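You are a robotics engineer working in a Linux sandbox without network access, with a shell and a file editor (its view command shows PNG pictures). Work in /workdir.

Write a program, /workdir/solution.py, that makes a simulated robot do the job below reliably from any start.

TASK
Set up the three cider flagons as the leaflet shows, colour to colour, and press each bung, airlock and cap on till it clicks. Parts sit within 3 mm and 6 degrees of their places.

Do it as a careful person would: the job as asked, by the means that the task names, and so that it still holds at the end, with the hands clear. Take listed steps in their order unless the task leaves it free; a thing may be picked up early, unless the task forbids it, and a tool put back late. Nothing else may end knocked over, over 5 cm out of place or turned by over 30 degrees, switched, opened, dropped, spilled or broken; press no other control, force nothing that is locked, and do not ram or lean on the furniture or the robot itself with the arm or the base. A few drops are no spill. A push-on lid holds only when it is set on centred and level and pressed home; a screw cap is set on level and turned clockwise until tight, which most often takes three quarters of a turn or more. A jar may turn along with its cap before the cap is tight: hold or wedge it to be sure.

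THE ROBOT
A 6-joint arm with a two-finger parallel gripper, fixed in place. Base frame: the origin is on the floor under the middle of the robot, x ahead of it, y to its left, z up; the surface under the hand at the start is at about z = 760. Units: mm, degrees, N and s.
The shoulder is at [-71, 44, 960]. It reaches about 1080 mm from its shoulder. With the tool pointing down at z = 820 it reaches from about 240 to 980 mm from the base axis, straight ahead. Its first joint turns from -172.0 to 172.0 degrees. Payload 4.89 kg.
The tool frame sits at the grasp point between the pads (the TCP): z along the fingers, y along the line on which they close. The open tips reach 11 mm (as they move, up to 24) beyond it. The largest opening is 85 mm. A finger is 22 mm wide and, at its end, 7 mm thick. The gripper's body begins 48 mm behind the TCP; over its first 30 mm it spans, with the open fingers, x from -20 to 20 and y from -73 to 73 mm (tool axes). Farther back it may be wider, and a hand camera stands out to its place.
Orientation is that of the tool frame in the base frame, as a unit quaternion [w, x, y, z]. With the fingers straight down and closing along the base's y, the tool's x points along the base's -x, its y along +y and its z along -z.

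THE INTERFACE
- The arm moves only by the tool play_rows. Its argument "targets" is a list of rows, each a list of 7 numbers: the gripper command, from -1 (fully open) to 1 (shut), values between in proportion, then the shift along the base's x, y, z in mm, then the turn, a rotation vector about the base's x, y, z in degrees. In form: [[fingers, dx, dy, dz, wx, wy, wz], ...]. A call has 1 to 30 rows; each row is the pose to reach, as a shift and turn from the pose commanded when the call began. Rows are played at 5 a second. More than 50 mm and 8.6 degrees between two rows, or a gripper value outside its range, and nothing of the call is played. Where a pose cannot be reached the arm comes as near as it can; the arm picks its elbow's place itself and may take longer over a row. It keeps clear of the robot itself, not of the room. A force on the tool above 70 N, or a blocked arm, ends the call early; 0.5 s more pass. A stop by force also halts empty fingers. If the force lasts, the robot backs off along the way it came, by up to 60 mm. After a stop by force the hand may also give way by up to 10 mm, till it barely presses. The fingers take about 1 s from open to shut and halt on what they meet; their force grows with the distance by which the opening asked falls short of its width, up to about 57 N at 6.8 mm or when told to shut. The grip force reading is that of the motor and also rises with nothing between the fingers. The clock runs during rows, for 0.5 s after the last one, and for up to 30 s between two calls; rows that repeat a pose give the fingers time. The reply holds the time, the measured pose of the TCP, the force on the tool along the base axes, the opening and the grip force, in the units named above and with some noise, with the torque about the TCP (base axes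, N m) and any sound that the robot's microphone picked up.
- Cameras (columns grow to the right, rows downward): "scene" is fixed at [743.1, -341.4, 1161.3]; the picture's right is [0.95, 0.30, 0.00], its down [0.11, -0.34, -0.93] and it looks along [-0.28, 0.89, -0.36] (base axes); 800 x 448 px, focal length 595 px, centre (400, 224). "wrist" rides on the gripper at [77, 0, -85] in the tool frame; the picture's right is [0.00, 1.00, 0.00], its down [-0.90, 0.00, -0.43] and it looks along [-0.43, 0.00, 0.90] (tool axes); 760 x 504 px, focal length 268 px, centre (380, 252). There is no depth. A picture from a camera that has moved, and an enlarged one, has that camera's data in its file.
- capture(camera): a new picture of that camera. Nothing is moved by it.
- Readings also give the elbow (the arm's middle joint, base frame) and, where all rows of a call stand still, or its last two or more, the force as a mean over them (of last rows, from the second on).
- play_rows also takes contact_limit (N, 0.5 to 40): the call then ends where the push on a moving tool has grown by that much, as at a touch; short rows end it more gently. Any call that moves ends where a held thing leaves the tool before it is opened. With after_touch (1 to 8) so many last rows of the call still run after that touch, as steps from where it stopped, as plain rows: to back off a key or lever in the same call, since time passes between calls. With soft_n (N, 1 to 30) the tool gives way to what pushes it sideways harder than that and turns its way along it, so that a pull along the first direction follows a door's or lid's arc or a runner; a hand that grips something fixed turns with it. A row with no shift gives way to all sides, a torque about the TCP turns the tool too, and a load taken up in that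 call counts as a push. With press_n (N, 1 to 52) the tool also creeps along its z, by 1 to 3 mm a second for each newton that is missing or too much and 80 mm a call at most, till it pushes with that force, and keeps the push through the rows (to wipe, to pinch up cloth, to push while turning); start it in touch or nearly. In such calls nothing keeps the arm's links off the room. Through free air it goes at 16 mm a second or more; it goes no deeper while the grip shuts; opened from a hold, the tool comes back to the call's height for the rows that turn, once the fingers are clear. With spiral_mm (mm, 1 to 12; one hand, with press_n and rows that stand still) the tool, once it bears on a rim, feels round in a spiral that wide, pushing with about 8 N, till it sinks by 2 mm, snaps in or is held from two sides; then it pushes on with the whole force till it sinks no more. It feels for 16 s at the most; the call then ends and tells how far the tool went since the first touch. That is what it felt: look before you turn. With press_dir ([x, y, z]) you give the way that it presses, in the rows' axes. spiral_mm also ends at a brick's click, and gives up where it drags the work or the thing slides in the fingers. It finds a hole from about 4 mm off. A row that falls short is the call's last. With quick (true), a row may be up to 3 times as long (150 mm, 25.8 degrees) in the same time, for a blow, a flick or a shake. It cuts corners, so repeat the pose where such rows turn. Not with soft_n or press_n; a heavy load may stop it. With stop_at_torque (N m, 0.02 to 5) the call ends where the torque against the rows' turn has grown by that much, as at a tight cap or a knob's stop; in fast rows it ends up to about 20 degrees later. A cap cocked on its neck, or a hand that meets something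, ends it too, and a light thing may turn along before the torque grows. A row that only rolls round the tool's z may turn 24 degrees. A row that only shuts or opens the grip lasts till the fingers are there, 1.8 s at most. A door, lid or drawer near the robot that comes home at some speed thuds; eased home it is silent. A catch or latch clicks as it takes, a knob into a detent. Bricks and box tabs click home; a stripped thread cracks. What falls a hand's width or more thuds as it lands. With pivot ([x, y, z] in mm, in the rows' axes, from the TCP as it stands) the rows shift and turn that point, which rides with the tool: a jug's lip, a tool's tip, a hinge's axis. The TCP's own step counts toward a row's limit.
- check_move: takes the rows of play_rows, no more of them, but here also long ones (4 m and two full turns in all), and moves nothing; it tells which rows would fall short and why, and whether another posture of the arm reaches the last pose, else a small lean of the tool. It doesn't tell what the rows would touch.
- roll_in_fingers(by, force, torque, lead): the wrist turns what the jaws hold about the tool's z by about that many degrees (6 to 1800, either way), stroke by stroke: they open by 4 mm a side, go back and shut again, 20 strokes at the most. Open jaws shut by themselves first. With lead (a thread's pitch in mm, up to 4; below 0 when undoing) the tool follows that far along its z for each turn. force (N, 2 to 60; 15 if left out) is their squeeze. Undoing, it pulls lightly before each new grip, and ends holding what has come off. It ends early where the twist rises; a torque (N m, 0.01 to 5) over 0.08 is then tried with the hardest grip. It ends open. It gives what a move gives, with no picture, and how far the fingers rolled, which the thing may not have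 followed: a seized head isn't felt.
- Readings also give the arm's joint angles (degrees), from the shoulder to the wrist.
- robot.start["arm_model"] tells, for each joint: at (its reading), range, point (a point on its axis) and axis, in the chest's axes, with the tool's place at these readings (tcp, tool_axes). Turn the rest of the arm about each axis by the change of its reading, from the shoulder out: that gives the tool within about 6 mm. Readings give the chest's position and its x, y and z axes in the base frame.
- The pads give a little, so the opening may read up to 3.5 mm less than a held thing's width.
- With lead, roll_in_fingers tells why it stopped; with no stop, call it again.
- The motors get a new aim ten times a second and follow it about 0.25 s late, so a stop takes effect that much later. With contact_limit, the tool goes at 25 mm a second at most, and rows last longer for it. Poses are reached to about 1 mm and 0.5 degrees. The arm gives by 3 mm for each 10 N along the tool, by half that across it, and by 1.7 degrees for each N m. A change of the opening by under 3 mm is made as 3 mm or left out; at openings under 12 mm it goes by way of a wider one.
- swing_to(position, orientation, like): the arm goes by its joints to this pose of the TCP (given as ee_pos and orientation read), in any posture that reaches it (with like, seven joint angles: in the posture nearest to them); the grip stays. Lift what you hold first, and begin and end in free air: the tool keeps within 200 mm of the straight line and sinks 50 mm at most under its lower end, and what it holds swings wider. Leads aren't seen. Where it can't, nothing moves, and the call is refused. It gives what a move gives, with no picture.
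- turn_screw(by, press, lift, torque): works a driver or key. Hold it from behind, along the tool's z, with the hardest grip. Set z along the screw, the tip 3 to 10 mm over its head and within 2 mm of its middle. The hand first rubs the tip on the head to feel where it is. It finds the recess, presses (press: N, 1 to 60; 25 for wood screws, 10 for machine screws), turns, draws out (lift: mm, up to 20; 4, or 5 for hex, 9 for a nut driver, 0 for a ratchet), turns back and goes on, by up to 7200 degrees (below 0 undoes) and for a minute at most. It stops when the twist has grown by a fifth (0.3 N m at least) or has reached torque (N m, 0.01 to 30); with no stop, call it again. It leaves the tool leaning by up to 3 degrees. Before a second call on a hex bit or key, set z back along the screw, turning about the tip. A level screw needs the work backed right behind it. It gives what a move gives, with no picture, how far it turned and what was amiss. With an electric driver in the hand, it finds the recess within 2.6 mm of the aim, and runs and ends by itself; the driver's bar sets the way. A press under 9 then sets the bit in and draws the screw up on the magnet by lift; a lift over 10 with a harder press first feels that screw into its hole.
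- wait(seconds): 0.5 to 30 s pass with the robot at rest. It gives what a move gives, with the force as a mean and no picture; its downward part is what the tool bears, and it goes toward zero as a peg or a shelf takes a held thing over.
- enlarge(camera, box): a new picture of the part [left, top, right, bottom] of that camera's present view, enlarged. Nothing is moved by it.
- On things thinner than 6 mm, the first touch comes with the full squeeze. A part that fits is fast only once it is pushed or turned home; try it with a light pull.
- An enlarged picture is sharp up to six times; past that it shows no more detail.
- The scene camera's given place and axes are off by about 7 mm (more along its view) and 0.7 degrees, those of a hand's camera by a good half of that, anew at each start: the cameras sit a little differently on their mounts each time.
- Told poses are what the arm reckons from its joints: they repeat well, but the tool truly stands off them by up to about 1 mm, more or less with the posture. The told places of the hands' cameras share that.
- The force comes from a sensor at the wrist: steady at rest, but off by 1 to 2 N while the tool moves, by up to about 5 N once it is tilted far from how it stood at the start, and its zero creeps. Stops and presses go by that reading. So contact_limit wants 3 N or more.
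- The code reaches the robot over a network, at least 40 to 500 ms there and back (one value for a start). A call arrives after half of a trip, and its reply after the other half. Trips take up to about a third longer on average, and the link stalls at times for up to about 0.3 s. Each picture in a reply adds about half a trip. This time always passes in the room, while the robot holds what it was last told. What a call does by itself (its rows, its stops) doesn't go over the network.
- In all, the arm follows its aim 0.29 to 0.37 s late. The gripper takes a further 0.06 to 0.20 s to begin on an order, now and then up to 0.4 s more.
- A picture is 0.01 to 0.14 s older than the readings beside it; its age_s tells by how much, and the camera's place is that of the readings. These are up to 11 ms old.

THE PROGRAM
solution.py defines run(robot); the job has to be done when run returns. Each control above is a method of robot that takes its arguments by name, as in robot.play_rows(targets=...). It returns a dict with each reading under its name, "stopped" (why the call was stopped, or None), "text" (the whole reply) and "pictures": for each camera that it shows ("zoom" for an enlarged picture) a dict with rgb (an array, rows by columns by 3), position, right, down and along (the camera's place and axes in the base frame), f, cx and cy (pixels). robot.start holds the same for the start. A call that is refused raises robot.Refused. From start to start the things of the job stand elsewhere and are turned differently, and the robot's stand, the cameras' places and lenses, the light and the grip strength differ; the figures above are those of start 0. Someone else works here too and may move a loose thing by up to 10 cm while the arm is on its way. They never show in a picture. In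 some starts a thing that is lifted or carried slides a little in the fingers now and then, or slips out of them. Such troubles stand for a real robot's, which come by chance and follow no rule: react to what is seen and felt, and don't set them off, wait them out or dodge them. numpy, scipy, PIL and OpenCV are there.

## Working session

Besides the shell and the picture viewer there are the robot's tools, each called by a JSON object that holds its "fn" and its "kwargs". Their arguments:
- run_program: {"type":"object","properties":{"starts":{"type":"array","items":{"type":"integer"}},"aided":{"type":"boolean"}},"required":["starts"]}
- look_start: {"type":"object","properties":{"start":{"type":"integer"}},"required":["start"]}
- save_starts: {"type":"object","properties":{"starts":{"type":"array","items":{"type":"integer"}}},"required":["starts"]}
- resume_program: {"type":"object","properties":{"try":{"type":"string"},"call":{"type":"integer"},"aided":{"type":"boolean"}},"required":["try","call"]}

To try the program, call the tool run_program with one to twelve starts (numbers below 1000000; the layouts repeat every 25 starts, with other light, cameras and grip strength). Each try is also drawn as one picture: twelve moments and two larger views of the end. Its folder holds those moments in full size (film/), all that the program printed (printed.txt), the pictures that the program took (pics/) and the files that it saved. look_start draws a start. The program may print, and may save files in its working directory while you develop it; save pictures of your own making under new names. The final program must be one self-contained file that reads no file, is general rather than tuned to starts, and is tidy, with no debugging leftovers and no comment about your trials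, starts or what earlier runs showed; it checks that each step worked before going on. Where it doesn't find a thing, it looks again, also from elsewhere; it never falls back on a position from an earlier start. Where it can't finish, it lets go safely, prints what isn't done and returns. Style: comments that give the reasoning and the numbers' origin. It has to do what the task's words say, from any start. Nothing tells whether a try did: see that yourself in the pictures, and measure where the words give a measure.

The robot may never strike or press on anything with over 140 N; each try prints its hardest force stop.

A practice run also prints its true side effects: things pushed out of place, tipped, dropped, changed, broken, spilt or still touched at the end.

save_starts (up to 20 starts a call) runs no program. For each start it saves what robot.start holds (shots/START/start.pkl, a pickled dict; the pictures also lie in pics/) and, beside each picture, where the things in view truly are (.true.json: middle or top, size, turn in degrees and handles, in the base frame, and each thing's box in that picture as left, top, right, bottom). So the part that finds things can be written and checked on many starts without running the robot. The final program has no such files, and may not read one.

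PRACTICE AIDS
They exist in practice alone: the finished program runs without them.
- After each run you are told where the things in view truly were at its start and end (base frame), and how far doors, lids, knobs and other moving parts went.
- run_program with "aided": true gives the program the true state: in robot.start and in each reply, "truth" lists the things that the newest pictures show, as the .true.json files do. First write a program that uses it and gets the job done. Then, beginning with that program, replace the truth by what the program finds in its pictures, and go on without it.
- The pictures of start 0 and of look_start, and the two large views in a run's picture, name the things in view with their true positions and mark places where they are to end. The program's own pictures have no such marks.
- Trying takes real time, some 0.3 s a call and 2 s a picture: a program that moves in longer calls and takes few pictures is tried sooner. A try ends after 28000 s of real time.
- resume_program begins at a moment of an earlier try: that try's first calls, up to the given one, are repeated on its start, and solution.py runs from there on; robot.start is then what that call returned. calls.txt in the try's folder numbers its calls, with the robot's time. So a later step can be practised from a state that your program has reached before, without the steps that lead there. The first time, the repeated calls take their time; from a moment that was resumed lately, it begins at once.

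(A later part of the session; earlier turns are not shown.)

```bash
cd /workdir; cat src/f_bench.py src/g_hand.py
```

```text
# ------------------------------------------------------------------------------------------
# Keeping track of the table
# ------------------------------------------------------------------------------------------

# In the tool's axes: the middle of the part of the hand's picture that the fingers leave free.
SIGHT = unit([-0.16, 0.0, 1.0])
# The tilt and height up to which a part seen from near by is taken to stand flat: three times
# what such a fit errs by, which is the more the shorter the part is.
SURELY_STANDING = {"flagon": (5, 4), "bung": (10, 4), "airlock": (0, 0), "cap": (8, 3)}


def from_about(wish):
    """A dislike for views from other sides than that heading."""
    return lambda side: abs(wrap(side - wish)) / 10


class Bench:
    """What is known of the things on the table, and the looks that keep it up to date."""

    def __init__(self, robot):
        self.robot, self.arm, self.camera = robot, Arm(robot), Camera()
        self.kinematics = self.arm.kinematics
        self.lens = View(robot.start["pictures"]["wrist"], self.camera)
        self.eye = compose(inverse(self.arm.pose), self.lens.told)
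        self.table = None
        self.fixed = []              # tray, its labels, leaflet and stand
        self.stacks = {}             # colour: the flagon in its well with all that is home on it
        self.home = set()            # (colour, kind) of the parts in the stacks
        self.loose = {}              # (colour, kind): each other part that has been found
        self.held = None             # the part in the fingers, with its pose in the tool's axes

    def things(self, *without):
        return [thing for thing in (*self.fixed, *self.stacks.values(), *self.loose.values())
                if thing not in without]

    def missing(self):
        return [key for key in product(COLOURS, KINDS) if key not in self.home and key not in self.loose]

    def seat(self, colour, kind):
        """The pose of a part that is home."""
        tray = self.table.tray
        label = next(thing for thing in self.fixed if thing.colour == colour)
        well = tray.world([WELL_PITCH * round(tray.local(label.middle)[0] / WELL_PITCH), 0, 0])
        x, y, _ = self.stacks[colour].pose[0] if colour in self.stacks else well
        return np.array([x, y, self.table.level + SEATED[kind]]), turn(UP * self.front)

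    def proud(self, part):
        """How far a part stands above its seat; inf if it isn't over it and upright."""
        x, y, z = part.pose[0] - self.seat(*part.key)[0]
        return z if np.hypot(x, y) < 3 and angle_between(part.axis, UP) < 8 else np.inf

    def go(self, *goals):
        """Goes to the first of the poses to which there is a clear way, and returns its number."""
        relief, gap = self.table.relief(self.things()), round(max(self.arm.opening, self.arm.gap))
        for number, goal in enumerate(goals):
            poses = route(self.kinematics, relief, self.arm.aim, goal, gap, self.held)
            if poses:
                self.move(poses, step=25.0 if self.held else 45.0, rest=2)
                return number
        raise Trouble("the arm finds no clear way")

    def move(self, poses, **options):
        stop = self.arm.follow(poses, **options)
        if stop:
            raise Trouble(stop)

    def look(self, about=None):
        """A picture from the hand. About a thing it is enlarged, with 25 mm of its surroundings."""
        if about is None:
            picture = self.arm.listen(self.robot.capture(camera="wrist"))["pictures"]["wrist"]
        else:
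            lens = self.lens
            lens.told = compose(self.arm.pose, self.eye)
            pixels, depth = lens.project(about.corners)
            span = np.ptp(pixels, axis=0) + 2 * 25 * lens.f / depth.mean()
            half = lens.size / 2 * np.clip(np.max(span / lens.size), 0.2, 1.0)
            middle = np.clip((pixels.min(axis=0) + pixels.max(axis=0)) / 2, half, lens.size - half)
            box = np.concatenate([middle - half, middle + half]).astype(int).tolist()
            picture = self.arm.listen(self.robot.enlarge(camera="wrist", box=box))["pictures"]["zoom"]
        view = View(picture, self.camera)
        view.hand = Thing("hand", None, compose(view.told, inverse(self.eye)),
                          hand_shape(round(min(self.arm.gap, FULL_GAP))))
        return view

    def face(self, target, slope, distance, dislike, subject=None):
        """Takes the camera to look at a point from about that slope (off the vertical) and distance,
        from the side that is least disliked and not hidden. Returns that side's heading."""
        relief, others = self.table.relief(self.things()), self.table.relief(self.things(subject))
        wishes = []
        for side, (steeper, farther) in product(range(0, 360, 15), np.ndindex(4, 3)):
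            off = np.radians(slope * (1 - 0.3 * steeper))
            way = np.sin(off) * heading(side) + np.cos(off) * UP
            hidden = subject and others.depth(target + np.outer(np.arange(20, 200, 6), way), 5).max() > 0
            wishes.append((dislike(side) + slope / 12 * steeper + 1.5 * farther + 8.0 * bool(hidden),
                           side, way, distance * (1 + 0.3 * farther)))
        gap, found = round(self.arm.opening), []
        for handicap, side, way, far in sorted(wishes, key=lambda wish: wish[0]):
            if len(found) > 3 and handicap > found[3][0]:
                break
            turns = [shortest_turn(tool_down(yaw) @ SIGHT, -way) @ tool_down(yaw) for yaw in range(0, 360, 30)]
            poses = [(target + far * way - axes @ self.eye[0], axes) for axes in turns]
            for effort, pose in sorted(zip(map(self.effort, poses), poses), key=lambda pair: pair[0]):
                # 20 mm more room below than a grasp asks for.
                stops = [(shifted(pose, -20 * UP), gap), (pose, gap)]
                if effort < np.inf and (cost := tightness(self.kinematics, relief, stops, 0.0)) < np.inf:
                    found = sorted([*found, (handicap + effort + cost, side, pose)], key=lambda f: f[0])
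                    break
        return found[self.go(*(pose for _, _, pose in found[:6]))][1]

    def effort(self, pose):
        """The quarter turns that the busiest joint makes on the way to a pose; inf if out of reach."""
        now, then = self.kinematics.joints(self.arm.aim, slack=np.inf), self.kinematics.joints(pose)
        return np.inf if then is None else 0.0 if now is None else np.abs(then - now).max() / 90

    def ring(self, middle, sides, slope, distance):
        """Views of a point from several sides, as far as these can be reached."""
        views = []
        for side in sides:
            self.face(middle, slope, distance, from_about(side))
            views.append(self.look())
        return views

    def find_furniture(self):
        """Finds the tray, the leaflet and the stand, and the parts that show at a first survey."""
        scene = View(self.robot.start["pictures"]["scene"], Camera())
        scene.camera.learn_mat([scene.rgb])
        # Nothing is known yet of what stands about the hand, so it first goes straight up.
        point, axes = self.arm.aim
        self.move([(np.array([*point[:2], max(point[2], TABLE_GUESS + 375)]), axes)], rest=2)
        for place in places_to_search(scene):
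            self.table = Table(Thing("tray", None, (np.array([*place[:2], TABLE_GUESS]), np.eye(3))))
            try:
                views = self.ring(place, [heading_of(self.kinematics.base - place)], 15, 480)
                self.camera.learn_mat([views[0].rgb])
            except Trouble:
                continue
            self.fixed = find_tray(views, place) or []
            if self.fixed:
                break
        else:
            raise Trouble("the tray is not to be seen")
        tray = self.fixed[0]
        self.table = Table(tray)
        views += self.ring(self.middle, self.front + np.arange(0, 360, 60), 30, 520)
        self.camera.learn_mat([view.rgb for view in views])
        fit(self.fixed, views, reaches=(15, 12, 8, 5, 3, 2, 2), calibrate=True)
        leaflet = find_leaflet(views, tray)
        more = [thing for thing in (leaflet, find_stand(views, tray, [leaflet] * bool(leaflet))) if thing]
        fit(more, views, self.fixed, reaches=(15, 10, 6, 4, 3))
        self.fixed += more
        self.find_missing(views)
        self.table.learn_clutter(views, self.things())
        # Near views with the hand leaning every way tell the camera's mount from the table's level.
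        views += self.ring(tray.middle, self.front + np.array([-100, -35, 35, 100]), 45, 300)
        fit(self.things(), views, reaches=(4, 3, 2, 1.5), calibrate=True)
        self.find_missing(views)

    @property
    def front(self):
        """The heading of the tray's side with the colour labels."""
        return heading_of(-self.table.tray.pose[1][:, 1])

    @property
    def middle(self):
        """The middle of the working space, which the leaflet bounds at the back."""
        return self.table.tray.world([0, -60, 0])

    def find_missing(self, views):
        self.table.learn_mat(views)
        for kinds, colour in product((KINDS[:1], KINDS[1:]), COLOURS):
            wanted = [kind for kind in kinds if (colour, kind) in self.missing()]
            found = find_parts(colour, wanted, views, self.table, self.things()) if wanted else {}
            for kind, part in found.items():
                self.loose[colour, kind] = part
                if kind == "flagon":
                    read_label(part, views, self.things(part))

    def forget_moved(self, views):
        """Forgets the parts whose places are in plain view and empty. Returns them."""
        shifts = np.array(list(product((-3, 0, 3), (-3, 0, 3), (0,))), float)
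        gone = []
        for key, part in self.loose.items():
            others = self.things(part)
            shown = sum(len(entry[1]) for view in views for entry in outline(view, part, others)
                        if entry[0] == part.colour)
            if shown >= 20 and support(part, views, others, shifts).max() < 0.2:
                gone.append(key)
        return [self.loose.pop(key) for key in gone]

    def search(self, attempt):
        """Surveys the table again: first as a whole, then its quarters from nearer by."""
        if attempt % 2 == 0:
            views = self.ring(self.middle, self.front + 20 * attempt + np.arange(30, 390, 60), 30, 520)
        else:
            views = []
            for side in self.front + 20 * attempt + np.arange(25, 385, 90):
                views += self.ring(self.middle + 230 * heading(side), side + np.array([90, 180, 270]), 30, 380)
        self.forget_moved(views)
        self.find_missing(views)
        self.table.learn_clutter(views, self.things())

    def close_views(self, thing, target, slope, dislike):
        """Goes to two near views at right angles. Returns their whole and their enlarged pictures."""
        whole, enlarged = [], []
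        for _ in range(2):
            first = self.face(target, slope, 190 + thing.size, dislike, thing)
            whole.append(self.look())
            enlarged.append(self.look(thing))

            def dislike(side, first=first):
                return 6 * abs(heading(side) @ heading(first))
        return whole, enlarged

    def inspect(self, key):
        """Looks closely at a loose part, and returns it with its exact pose."""
        colour, kind = key
        ground = self.table.relief(self.fixed, clutter=False)
        for _ in range(3):
            part = self.loose[key]
            was, others = part.middle, self.things(part)
            # On a flagon, which has its own colour, a part shows only from the side.
            slope = 55 if was[2] > self.table.level + 120 else 30
            whole, views = self.close_views(part, was, slope, lambda side: 0.0)
            part.freedom = LOOSE
            if refit(part, views, others, 8) < 0.65:   # moved, or mistaken from afar
                other = find_parts(colour, [kind], whole + views, self.table, others).get(kind)
                if other:
                    other.freedom = LOOSE
                    refit(other, whole + views, others, 5)
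                    part = max(part, other, key=lambda p: support(p, whole + views, others))
            self.loose[key] = part = right_way_up(part, views, others, ground)
            if support(part, whole + views, others)[0] < 0.3 or self.is_inside_stack(part):
                del self.loose[key]
                raise Trouble(f"the {part} is no longer where it was seen")
            gone = self.forget_moved(whole)
            if gone:
                raise Trouble(f"the {gone[0]} is no longer where it was seen")
            if np.linalg.norm(part.middle - was) < 15:                 # so it was in the enlargements
                settle(part, ground, *SURELY_STANDING[kind])
                near = [other for other in self.loose.values() if other is not part
                        and np.linalg.norm(other.middle - was) < part.size + other.size + 50]
                fit([part, *near], views + whole, self.things(part, *near), reaches=(2.5, 2, 1.5))
                if kind == "flagon":
                    self.find_label(part, views)
                return part
        raise Trouble(f"the {part} does not keep still")

    def is_inside_stack(self, part):
        """A flagon's neck can pass for a part of its colour, but lower than a part can get."""
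        if part.colour not in self.stacks:
            return False
        x, y, z = self.stacks[part.colour].local(part.middle)
        return np.hypot(x, y) < 30 and z + WELL_FLOOR < SEATED[part.kind] + LENGTH[part.kind] / 2 - 5

    def find_label(self, flagon, views):
        """Goes round a flagon till its label has been seen."""
        for _ in range(4):
            self.face(flagon.world(45 * UP), 50, 260, from_about(heading_of(flagon.pose[1][:, 0])), flagon)
            views = views + [self.look(flagon)]
            if read_label(flagon, views, self.things(flagon)) > 0.4:
                return

    def inspect_stack(self, colour):
        """Places a stack and its label exactly. Its top shows against the room only from the side."""
        stack = self.stacks[colour]
        top, others = stack.world(UP * (2 * stack.local_middle[2] - 25)), self.things(stack)
        _, views = self.close_views(stack, top, 55, from_about(self.front + 45))
        stack.freedom = np.array([2.0, 2.0, 0.0, 0.0, 0.0, 0.0])
        fit([stack], views, others, reaches=(4, 2.5, 1.5))
        if support(stack, views, others)[0] < 0.3:
            del self.stacks[colour]
            self.home -= {(colour, kind) for kind in KINDS}
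            raise Trouble(f"the {stack} is not in its well")
        if read_label(stack, views, others) < 0.9:
            self.find_label(stack, views)
        return stack

    def check_grip(self):
        if self.held and not self.arm.grips:
            raise Trouble(f"the {self.held} has slipped out of the fingers")

    def look_at_held(self):
        """Measures how the part sits in the fingers, where it may have slid or swivelled."""
        self.check_grip()
        view = self.look(self.held.at(compose(self.arm.pose, self.held.pose)))
        part = self.held.at(compose(view.hand.pose, self.held.pose))
        self.held.pose = compose(inverse(view.hand.pose), fit_in_fingers(part, view, self.arm.gap, self.things()))


# ------------------------------------------------------------------------------------------
# Handling
# ------------------------------------------------------------------------------------------

# By how much the opening asked falls short of the width. 4 to 5 mm give about 25 N, which holds
# thin plastic without harm; rubber gives way and needs 12 mm for that. The full flagon gets all.
SQUEEZE = {"flagon": 12.0, "bung": 12.0, "airlock": 5.0, "cap": 4.5}
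GIVE = 0.5               # mm by which the arm and the pads yield to each newton of push
SUNK = 3.5               # a part that has found its way in rests under 2 mm up, on a rim 8 mm or more
ANY_YAW = range(0, 360, 15)


def is_near(a, b):
    """Whether two tool poses are so alike that the room found for one does for the other."""
    return np.linalg.norm(a[0] - b[0]) < 5 and turn_between(a, b) < 8


def resting_poses(kind, spot, lying):
    if not lying:
        return [(spot, np.eye(3))]
    return [(spot + RADIUS[kind] * UP - LENGTH[kind] / 2 * axis, axes_about(axis))
            for axis in map(heading, range(0, 360, 45))]


class Handler(Bench):
    """Taking, carrying, setting down and turning."""

    def close_on(self, part, tool, width, opening):
        """Goes the last straight stretch to a part and grips it; backs off if that fails."""
        arm = self.arm
        self.move([backed_off(tool, BACK_OFF)], rest=1)
        miss = backed_off(tool, BACK_OFF)[0] - arm.pose[0]
        stop = arm.follow([shifted(tool, miss)], step=4.0, contact_limit=5.0)
        if stop and np.linalg.norm(arm.pose[0] - tool[0]) > 2.5:
            self.release(opening)
            raise Trouble(f"the fingers met something on their way to the {part}")
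        arm.open_to(width - SQUEEZE[part.kind])
        if not arm.grips or arm.gap > width + 3:
            gap = arm.gap
            self.release(opening)
            raise Trouble(f"the fingers shut to {gap:.0f} mm on the {part}")

    def ease_off(self):
        """Takes any downward push off."""
        yielded = self.arm.pose[0][2] - self.arm.aim[0][2]
        if yielded > 1:
            self.arm.follow([shifted(self.arm.aim, yielded * UP)], step=2.0)

    def release(self, opening):
        """Opens and backs off. A held part is noted where it is left."""
        arm = self.arm
        self.ease_off()
        if self.held:
            part, self.held = self.held.at(compose(arm.pose, self.held.pose)), None
            self.loose[part.key], part.freedom = part, LOOSE
        arm.open_to(opening)
        self.move([backed_off(arm.aim, BACK_OFF)], step=10.0)

    def take(self, part, transfer):
        arm = self.arm
        arm.open_to(transfer.take_opening)
        self.go(backed_off(transfer.take, BACK_OFF))
        empty = arm.force[2]
        # A last look, for the part may have been moved while the arm was on its way.
        view, others = self.look(part), self.things(part)
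        seen = part.at(part.pose)
        seen.freedom = np.minimum(part.freedom, [2.0, 2.0, 0.5, 1.0, 1.0, 2.0])
        refit(seen, [view], others, 4)
        if support(seen, [view], others)[0] < 0.3 or np.linalg.norm(seen.middle - part.middle) > 3:
            raise Trouble(f"the {part} is no longer where it was seen")
        tool = compose(seen.pose, compose(inverse(part.pose), transfer.take))
        self.close_on(part, tool, transfer.width, transfer.take_opening)
        # The flat pads bring the part's axis midway between them, unless it is taken end to end.
        point, axes = compose(inverse(arm.pose), seen.pose)
        if abs(axes[1, 2]) < 0.5:
            squared = shortest_turn(axes[:, 2], unit(axes[:, 2] * [1, 0, 1])) @ axes
            pinch = UP * np.mean(GRIPPED[part.kind][:2])
            point, axes = (point + axes @ pinch) * [1, 0, 1] - squared @ pinch, squared
        self.held = self.loose.pop(part.key).at((point, axes))
        if not self.lift(empty, transfer.take_opening):
            if self.proud(part) < SUNK:
                arm.clicks[part.colour] = KINDS.index(part.kind)
            raise Trouble(f"the {part} holds fast")
        self.look_at_held()

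    def lift(self, empty, opening):
        """Lifts the held part clear and returns True, or leaves it where it sticks.
        `empty` is the upward force that the hand reads in free air."""
        arm = self.arm
        self.ease_off()
        self.move([shifted(arm.aim, 12 * UP)], step=4.0, rest=2)
        # A small part weighs next to nothing; one that brings 4 N along has a flagon hanging on it.
        if self.held.kind != "flagon" and empty - arm.force[2] > 4:
            self.move([shifted(arm.aim, -12 * UP)], step=4.0)
            self.release(opening)
            return False
        self.move([shifted(arm.aim, (HOVER[self.held.kind] - 12) * UP)], step=15.0, rest=2)
        return True

    def tool_for(self, goal, planned):
        """The tool's pose near the planned one that puts the held part's axis on the goal's."""
        axes = shortest_turn(planned[1] @ self.held.axis, goal[1][:, 2]) @ planned[1]
        return goal[0] - axes @ self.held.pose[0], axes

    def ways_to_leave(self, goal, like):
        """The (cost, tool pose, opening) with which the part, as it is held, can be left at the goal.
        They cost the more, the further the tool is turned from the pose `like`."""
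        width = max(round(self.arm.gap), GRIPPED[self.held.kind][2])       # rubber springs back
        ways = holds(self.kinematics, Grasp(inverse(self.held.pose), width, 0.0), goal,
                     self.table.relief(self.things()), 30.0)
        return [(cost + turn_between(tool, like) / 45, tool, opening) for cost, tool, opening in ways.values()]

    def carry(self, goal, planned, opening):
        """Takes the held part over the goal, and plans anew if it has slid in the fingers.
        Returns the tool's pose and the opening with which to leave it."""
        for _ in range(4):
            if not is_near(self.tool_for(goal, planned), planned):
                ways = self.ways_to_leave(goal, planned)
                if not ways:
                    break
                _, planned, opening = min(ways, key=itemgetter(0))
            self.go(shifted(self.tool_for(goal, planned), HOVER[self.held.kind] * UP))
            self.look_at_held()
            if is_near(self.tool_for(goal, planned), planned):
                return planned, opening
        raise Trouble(f"the {self.held} has slid too far in the fingers")

    def lower(self, tool, above, push):
        """Takes the tool to so far above a pose and lets it sink from there."""
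        over = shifted(tool, above * UP)
        self.move([shifted(tool, UP * max(above, self.arm.aim[0][2] - tool[0][2])), over], step=15.0, rest=2)
        self.arm.home_in(over)
        return self.sink(tool[0][2], push)

    def sink(self, height, push):
        """Lowers the tool till it bears with that push, to 8 mm under a height at the most.
        Returns how far above that height it has come to rest."""
        arm = self.arm
        way = arm.aim[0][2] - height + 8 + GIVE * push
        arm.follow([shifted(arm.aim, -way * UP)], step=2.0, contact_limit=push)
        self.check_grip()
        return arm.pose[0][2] - height

    def twist(self, centre, degrees):
        """Turns the hand about the vertical through a point, gently: 15 degrees a second."""
        count = int(np.ceil(abs(degrees) / 3))
        self.move([twisted(self.arm.aim, centre, degrees * (i + 1) / count) for i in range(count)])

    def free_spots(self, part):
        """Spots on the mat with room for the hand, the roomiest first."""
        plan, level = self.table.coarse, self.table.level
        stacks = [Thing("flagon", colour, self.seat(colour, "flagon"), stack_shape(4)) for colour in COLOURS]
        heights = self.table.relief(self.things(part) + stacks).grown[0][::plan.cell, ::plan.cell] - level
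        low, tall = (plan.cell * ndimage.distance_transform_edt(heights < h) for h in (3, 60))
        points = plan.points(level)
        reach = np.hypot(*(points - self.kinematics.base)[..., :2].T).T
        # Far from low things and farther from tall ones, near the tray, and well within reach.
        worth = (np.minimum(low, 80) + 0.4 * np.minimum(tall, 170)
                 - 0.05 * np.linalg.norm(points - self.middle, axis=2)
                 - 0.3 * np.maximum(np.abs(reach - 600) - 180, 0))
        worth[low < part.size + 12] = -np.inf
        while worth.max() > -np.inf:
            spot = points[np.unravel_index(np.argmax(worth), worth.shape)]
            worth[np.linalg.norm(points - spot, axis=2) < 70] = -np.inf
            yield spot

    def lay_down(self, goal, planned, opening):
        planned, opening = self.carry(goal, planned, opening)
        self.lower(self.tool_for(goal, planned), 25.0, 4.0)
        self.release(opening)

    def put_aside(self):
        """Lays the held part on a free spot, upright or on its side, as far as it rests that way."""
        kind = self.held.kind
        for spot in islice(self.free_spots(self.held), 4):
            ways = [(*way, goal) for lying in (False, True) if kind != ("flagon" if lying else "airlock")
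                    for goal in resting_poses(kind, spot, lying)
                    for way in self.ways_to_leave(goal, self.arm.aim)]
            if ways:
                _, tool, opening, goal = min(ways, key=itemgetter(0))
                return self.lay_down(goal, tool, opening)

    def put_down(self):
        """Sets the held part down just as it is held, on a free spot if the arm gets to one."""
        with suppress(Trouble):
            self.go(*((spot + 170 * UP, self.arm.aim[1]) for spot in islice(self.free_spots(self.held), 6)))
        self.sink(self.table.level, 4.0)
        self.release(self.arm.gap + 12)

    def free_hand(self):
        for way in (self.put_aside, self.put_down):
            if self.held and self.arm.grips:
                with suppress(Trouble):
                    way()
        self.held = None

    def hand_at(self, part, height, gap, aside, sweep=(0, 0), yaws=ANY_YAW):
        """The handiest tool pose with the fingertips at a height along a part that is on its seat, and
        with room to turn about it between the angles of `sweep`. Far out the hand has to lean; then
        the tips' lower edge is at that height, and the axis passes `aside` mm from their middle."""
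        point = self.seat(*part.key)[0] + height * UP
        relief = self.table.relief(self.things(part, self.stacks[part.colour]))
        gaps = gap + 16, round(self.arm.opening)
        found = [(np.inf, None)]
        for lean, yaw in product((0, 15, -15, 30, -30), yaws):
            axes = tool_down(yaw, lean)
            tool = (point + (11 - aside) * abs(axes[2, 0]) * UP
                    - axes @ [-aside * np.sign(lean), 0, tip_reach(gap)], axes)
            stops = [(shifted(twisted(tool, point, angle), above * UP), opening)
                     for angle in np.linspace(*sweep, 7) for above, opening in zip((0, 50), gaps)]
            joints = [self.kinematics.joints(pose) for pose, _ in stops]
            # The last joint can't go all the way round.
            if all(q is not None for q in joints) and np.ptp([q[5] for q in joints]) < 180:
                cost = abs(lean) / 7.5 + self.effort(tool) / 2
                if cost < min(found, key=itemgetter(0))[0]:
                    found.append((cost + tightness(self.kinematics, relief, stops), tool))
        tool = min(found, key=itemgetter(0))[1]
        if tool is None:
            raise Trouble(f"the hand has no room at the {part}")
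        return tool

    @contextmanager
    def gripping(self, part, sweep, push=0.0, yaws=ANY_YAW):
        """Holds a part down on its seat, with room to turn it between the angles of `sweep`."""
        low, _, width, _ = GRIPPED[part.kind]
        tool = self.hand_at(part, low + 2.5, width, 5, sweep, yaws)
        self.go(backed_off(tool, BACK_OFF))
        self.arm.open_to(width + 16)
        self.close_on(part, tool, width, width + 16)
        try:
            self.move([shifted(self.arm.aim, -push * GIVE * UP)], step=1.0)
            yield
        finally:
            self.release(width + 16)
```

```bash
cd /workdir; cat src/h_job.py
```

```text
# ------------------------------------------------------------------------------------------
# The job
# ------------------------------------------------------------------------------------------

# How high above its seat a part may be left for the fingertips to press. A bung that is turned so
# that its catch will take sticks first with just its chamfer in, and then 5 to 7 mm up.
CAUGHT = {"flagon": SUNK, "bung": 8.3, "airlock": SUNK, "cap": SUNK}
SET_IN_PUSH = 6.0            # less than makes a part creep between the pads, which takes 10 N
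SCREWING_PUSH = 9.5          # as much as that allows: it keeps a flagon from turning with its bung
HARDEST_PRESS = 55.0         # push fits take up to 45 N; the robot stops by itself at 70
# Where to feel for the way in, one try after the other: the chamfers catch about 1.5 mm.
FEELERS = [np.zeros(3)] * 2 + [1.8 * heading(a) for a in (0, 180, 90, 270)]
# Shut fingertips press on the middle; for the airlock's open cup they part, to bear on its rim.
PRESS_GAP = {"bung": 0, "airlock": 22, "cap": 0}
TRIES = 8                    # for each part
CHECKS = 6                   # looks at a stack, each of which may lead to turning it or its bung


class Job(Handler):
    def __init__(self, robot):
        super().__init__(robot)
        self.tries, self.searches, self.parked = Counter(), Counter(), Counter()
        self.silent = Counter()      # (colour, kind): presses without a click since it was set in
        self.checks = Counter()      # colour: the looks that its stack still has coming
        self.off_centre = set()      # colours whose bung may be anywhere in the play of its catch
        self.handy = {}              # (colour, kind): where a part was when it was found easy to fit

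    # -- choosing the next step

    def work(self):
        self.find_furniture()
        self.go_on()
        self.checks = Counter(dict.fromkeys(self.stacks, 1))       # a last round of all three
        self.go_on()

    def go_on(self):
        while True:
            try:
                if not self.next_step():
                    return
            except Trouble as trouble:
                print(f"Trying again: {trouble}")
                self.free_hand()

    def next_step(self):
        """Does what is most pressing. Returns False when nothing is left that can be done."""
        for colour in self.stacks:
            if self.checks[colour]:
                self.checks[colour] -= 1
                self.check_stack(colour)
                return True
        # A set goes no further than its first part that has been given up.
        wanted = [key for colour in COLOURS for key in takewhile(
            lambda key: self.tries[key] < TRIES,
            [(colour, kind) for kind in KINDS if (colour, kind) not in self.home])]
        if not wanted:
            return False
        due = min(wanted, key=lambda key: (KINDS.index(key[1]), self.tries[key] // 3))
        # A part that is not due yet may come to light as the table empties, or be in the way.
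        lost = [key for key in wanted if key not in self.loose
                and (key == due or self.searches[key] < 2 + self.tries[due])]
        if lost:
            self.tries[due] += due in lost
            self.look_for(lost, due)
        elif awkward := [key for key in wanted if key in self.loose and self.is_awkward(key)]:
            key = min(awkward, key=lambda key: self.parked[key])
            self.parked[key] += 1
            self.park(key)
        else:
            self.tries[due] += 1
            self.set_up(due)
        return True

    def look_for(self, lost, due):
        self.searches.update(lost)
        self.search(max(self.searches[key] for key in lost) - 1)
        self.searches = Counter({key: self.searches[key] for key in self.missing()})
        colour, kind = due
        if due in self.missing() and kind != "flagon":
            # The survey covers only the table, and a part that slipped may have fallen into its seat.
            self.loose[due] = Thing(kind, colour, self.seat(*due))
            self.inspect(due)

    def is_on_seat(self, part):
        return -4 < self.proud(part) < CAUGHT[part.kind]

    def relief_at_turn_of(self, part):
        """The room as it will be when the part's turn has come, at its fullest."""
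        rank = KINDS.index(part.kind)
        stacks = [Thing("flagon", colour, self.seat(colour, "flagon"), stack_shape(count))
                  for colour in COLOURS if (count := rank + (colour != part.colour))]
        later = [other for other in self.loose.values()
                 if other is not part and KINDS.index(other.kind) >= rank]
        return self.table.relief(self.fixed + stacks + later)

    def plan_seating(self, part, relief, limit=30.0):
        def before_leaflet(tool):                      # its drawings have the parts' own colours
            return 0.7 * max(0.0, tool[1][:, 0] @ heading(self.front))
        return plan_transfer(self.kinematics, part, self.seat(*part.key), relief, limit,
                             (None, before_leaflet))

    # -- laying awkward parts aside

    def is_awkward(self, key):
        """Whether a small part lies in a flagon's way, or will be hard to fit from where it lies."""
        part = self.loose[key]
        if (part.kind == "flagon" or self.parked[key] >= 5 or self.is_on_seat(part)
                or np.linalg.norm(self.handy.get(key, np.inf) - part.middle) < 5):
            return False
        wells = [self.seat(colour, "flagon")[0] for colour in COLOURS if colour not in self.stacks]
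        if any(np.hypot(*(part.corners - well)[:, :2].T).min() < WELL_RADIUS + 7 for well in wells):
            return True
        # A grasp that costs under 11 has 2 mm or more to spare all round.
        if not self.plan_seating(part, self.relief_at_turn_of(part), 30.0 if self.parked[key] else 11.0):
            return True
        self.handy[key] = part.middle
        return False

    def plan_parking(self, part):
        """A pose on the mat from which the part is easy to fit, and the transfer to it, or None."""
        # Airlocks only rest safely on their side, and a part on its head takes two quarter turns.
        overturned = part.kind != "airlock" and angle_between(part.axis, UP) > 125
        relief, later = self.table.relief(self.things(part)), self.relief_at_turn_of(part)
        best, least = None, 45.0
        for spot in islice(self.free_spots(part), 4):
            for goal in resting_poses(part.kind, spot, overturned or part.kind == "airlock"):
                onward = (plan_transfer(self.kinematics, part.at(goal), (spot, np.eye(3)), relief, 20.0)
                          if overturned else self.plan_seating(part.at(goal), later, min(least, 16.0)))
                there = onward and plan_transfer(self.kinematics, part, goal, relief,
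                                                 min(least - onward.cost - 0.5, 30.0))
                if there:
                    best, least = (goal, there), there.cost + onward.cost
            if best:
                return best
        # Where the hand has no room to lean for that, the part is first moved just as it lies.
        for spot in islice(self.free_spots(part), 4 * overturned):
            goal = spot + LENGTH[part.kind] * UP, axes_about(-UP)
            if there := plan_transfer(self.kinematics, part, goal, relief):
                return goal, there
        return None

    def park(self, key):
        """Lays a part on a free spot; where the fingers have no room for that, its nearest neighbour."""
        part = self.inspect(key)
        plan = self.plan_parking(part)
        if not plan:
            near = {other: np.linalg.norm(self.loose[other].middle - part.middle) - self.loose[other].size
                    for other in self.loose if other != key}
            for other in sorted((other for other in near if near[other] < 100), key=near.get):
                if self.plan_parking(self.loose[other]):
                    part = self.inspect(other)
                    plan = self.plan_parking(part)
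                    break
        if not plan:
            raise Trouble(f"there is no room to take hold of the {part}")
        goal, transfer = plan
        self.arm.busy_with = part.colour
        self.take(part, transfer)
        self.lay_down(goal, transfer.leave, transfer.leave_opening)

    # -- fitting

    def has_clicked(self, part):
        return self.arm.clicks[part.colour] >= KINDS.index(part.kind)

    def set_up(self, key):
        colour, kind = key
        self.arm.busy_with = colour
        part = self.inspect(key)
        if not self.is_on_seat(part) or (self.silent[key] >= 2 and not self.has_clicked(part)):
            self.silent[key] = 0
            self.set_in(part)
            part = self.loose[key]
        if kind == "flagon":
            pose = self.seat(*key)[0], turn(UP * heading_of(part.pose[1][:, 0]))
        else:
            pose = self.stacks[colour].pose
            self.silent[key] += 1
            self.press(part)
            if kind == "bung":
                self.off_centre.add(colour)
                if not self.has_clicked(part):
                    self.twist_home(part)
            if not self.has_clicked(part):
                raise Trouble(f"the {part} has not clicked")
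        del self.loose[key]
        self.home.add(key)
        self.stacks[colour] = Thing("flagon", colour, pose, stack_shape(KINDS.index(kind) + 1))
        self.checks[colour] = CHECKS

    def set_in(self, part):
        """Takes a part, feels for the way into its seat, and leaves it there."""
        transfer = self.plan_seating(part, self.table.relief(self.things(part)))
        if not transfer:
            self.handy.pop(part.key, None)
            raise Trouble(f"no grasp brings the {part} to its place")
        self.take(part, transfer)
        # A part that may be left higher up needs room for the fingers only that far down.
        spare = UP * (CAUGHT[part.kind] - SUNK)
        arm, planned, opening = self.arm, shifted(transfer.leave, spare), transfer.leave_opening
        mouth = MOUTH[part.kind] - SEATED[part.kind]
        # A part that two presses have not brought home is put in some other way round.
        low_enough = CAUGHT[part.kind] if self.tries[part.key] <= 2 else SUNK
        for feeler in FEELERS:
            planned, opening = self.carry(shifted(self.seat(*part.key), spare), planned, opening)
            if part.colour in self.stacks:
                # Seen from the same spot as the held part, the arm's own error drops out.
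                stack = self.stacks[part.colour]
                stack.freedom = np.array([1.0, 1.0, 0.0, 0.0, 0.0, 0.0])
                held = self.held.at(compose(arm.pose, self.held.pose))
                fit([stack], [self.look(stack)], [held, *self.things(stack)], reaches=(2, 1.5))
            seat = shifted(self.seat(*part.key), feeler)
            tool, empty = self.tool_for(seat, planned), arm.force[2]
            proud = self.lower(tool, mouth + 6, SET_IN_PUSH)
            if SUNK < low_enough and SUNK <= proud < mouth + 2:
                self.push(part, tool, 26.0)            # at 30 N rubber begins to slide between the pads
                proud = arm.pose[0][2] - tool[0][2]
            if -6 < proud < low_enough:
                return self.release(opening)
            if not self.lift(empty, opening):
                return
            if proud <= -6:
                self.checks[part.colour] = CHECKS
                raise Trouble(f"the {part} met nothing at its place")
            if part.kind != "flagon":
                # An eighth of a turn takes a bung past its catch, and shows any part from a new side.
                ways = [way for way in self.ways_to_leave(shifted(seat, spare), planned)
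                        if 25 < turn_between(way[1], planned) % 90 < 65]
                _, planned, opening = min(ways, key=itemgetter(0), default=(0, planned, opening))
        raise Trouble(f"the {part} does not find its way in")

    def push(self, part, tool, hardest):
        """Pushes on, by 5 N a step, till the part clicks, the push has grown by `hardest`,
        or the tool is 5 mm under the pose that it has when the part is home."""
        arm = self.arm
        limit = arm.force[2] + hardest
        while not self.has_clicked(part) and arm.force[2] < limit and arm.pose[0][2] > tool[0][2] - 5:
            if arm.follow([shifted(arm.aim, -5 * GIVE * UP)], step=1.25, rest=1):
                return

    def press(self, part):
        """Presses a part that is on its seat straight down with the fingertips; in the grip it would
        slide. A light touch before and after tells how high it stands."""
        gap, above = PRESS_GAP[part.kind], CAUGHT[part.kind] + 10
        tool = self.hand_at(part, LENGTH[part.kind], gap, 11)
        self.go(shifted(tool, above * UP))
        self.arm.open_to(gap)
        proud = self.lower(tool, above, 4.0)
        at_bottom = part.kind == "bung" and proud < 2.5
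        if -4 < proud < CAUGHT[part.kind] + 3 and not at_bottom and not self.has_clicked(part):
            self.push(part, tool, HARDEST_PRESS - 4.0)
            proud = self.lower(tool, 8.0 + max(proud, 0.0), 4.0)
        self.move([shifted(tool, (above + 15) * UP)], step=8.0)
        if proud <= -4:
            del self.loose[part.key]
            raise Trouble(f"the {part} is not on its flagon")
        if proud > SUNK:
            raise Trouble(f"the {part} stands {proud:.0f} mm above its place")

    def twist_home(self, bung):
        """A bung's catch takes only within 18 degrees of each quarter turn, which doesn't show; in
        between, it sinks in without a click. So it is pressed down with a twist till it clicks."""
        centre = self.seat(*bung.key)[0]
        with self.gripping(bung, (0, -84), SCREWING_PUSH):
            for _ in range(25):
                if not self.has_clicked(bung):
                    self.twist(centre, -3)
            self.twist(centre, -9)                     # at its very edge the catch can let go again

    def centre_bung(self, stack):
        """A bung's catch has 9 degrees of play to each side, more than a part may be off. So the bung is
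        rocked to both ends and brought back to the middle; the rubber takes up 2 to 3 degrees each way.
        Between the pads its head acts as an octagon, and follows the hand best when held by the flats."""
        bung = Thing("bung", stack.colour, self.seat(stack.colour, "bung"))
        flats = heading_of(stack.pose[1][:, 0]) + np.arange(22.5, 360, 45)
        with self.gripping(bung, (-12, 12), SCREWING_PUSH, flats):
            for angle in (-12, 24, -11):
                self.twist(bung.pose[0], angle)

    def astray(self, colour):
        """By how much a stack's label is turned from the front."""
        return wrap(heading_of(self.stacks[colour].pose[1][:, 0]) - self.front)

    def check_stack(self, colour):
        """Looks at a stack, centres its new bung, and turns it by its neck if the label has strayed."""
        stack = self.inspect_stack(colour)
        if colour in self.off_centre and (colour, "bung") in self.home and self.checks[colour] > 2:
            self.centre_bung(stack)
            self.off_centre.remove(colour)
            return
        # Of the 6 degrees allowed, more than half are left for error. Under an airlock the neck is
        # out of reach, but the straight presses from then on don't turn it.
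        if abs(self.astray(colour)) <= 2.5 or (colour, "airlock") in self.home or not self.checks[colour]:
            self.checks[colour] = 0
            return
        angle = np.clip(-self.astray(colour), -90, 90)
        with self.gripping(stack, (0, angle)):
            self.twist(stack.pose[0], angle)
        stack.pose = twisted(stack.pose, stack.pose[0], angle)

    def withdraw(self):
        """Takes the empty hand high over the table, clear of everything."""
        self.free_hand()
        if self.fixed:
            with suppress(Trouble):
                self.face(self.middle, 15, 480, lambda side: 0.0)

    def report(self):
        undone = [f"the {colour} {kind} is not in place" for kind in KINDS for colour in COLOURS
                  if (colour, kind) not in self.home]
        undone += [f"the {colour} flagon's label is {abs(self.astray(colour)):.0f} degrees off"
                   for colour in self.stacks if abs(self.astray(colour)) > 6]
        print(f"Not done: {'; '.join(undone)}." if undone else "All three flagons are set up.")


def run(robot):
    job = Job(robot)
    try:
        job.work()
    except (Trouble, robot.Refused) as trouble:
        print(f"Stopped: {trouble}")
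    job.withdraw()
    job.report()
```

```bash
cd /workdir; ls runs/034_start17; sed -n 155,165p runs/034_start17/calls.txt | cut -c1-400; grep -n "^15[5-9] \|^16[0-5] \|^18[0-5] " runs/034_start17/trace.txt
```

```text
calls.txt
film
film.png
log.pkl
pics
printed.txt
say.txt
solution.py
trace.txt
155 403.3 s capture
156 403.4 s enlarge
157 407.9 s play_rows
158 408.0 s capture
159 408.1 s enlarge
160 411.3 s play_rows
161 411.4 s capture
162 411.5 s enlarge
163 416.9 s play_rows
164 419.8 s play_rows
165 419.8 s enlarge
106:157 t407.9 n17 d [-200.7  -50.   -20.6] at [ 192.9 -576.4  983.5] miss [-0.2  0.8 -0.3] F [ 0.1  0.1 -0.5] T [-0.02, 0.02, 0.03] gap 52.3/0  
107:160 t411.3 n17 d [-121.   -35.5  -11. ] at [  83.2 -608.4  973.1] miss [11.1  4.3  0.3] F [2.1 0.4 1. ] T [0.0, 0.3, -0.07] gap 52.3/0  
108:163 t416.9 n20 d [119.7 -47.1 -47.2] at [ 204.  -655.4  925.9] miss [12.2  4.4  0.3] F [-2.2  0.3 -0.9] T [0.03, -0.27, -0.1] gap 52.3/0  
109:164 t419.8 n11 d [53.8  0.3 -8.6] at [ 257.3 -655.   917.2] miss [11.7  4.5  0.1] F [-3.   0.4 -1.7] T [0.1, -0.25, -0.16] gap 52.3/0  
117:182 t447.4 n19 d [-188.7   68.4   -3.1] at [  77.5 -573.4  939.5] miss [ 62.9 -11.2   0.9] F [0.9 0.3 0.3] T [-0.02, 0.11, -0.01] gap 52.3/0  
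118:184 t452.3 n20 d [182.5 -63.4 -21.5] at [ 260.3 -636.4  916.9] miss [ 63.2 -10.8  -0.2] F [-3.6  0.2 -2.6] T [0.14, 0.0, -0.08] gap 52.3/0  
```

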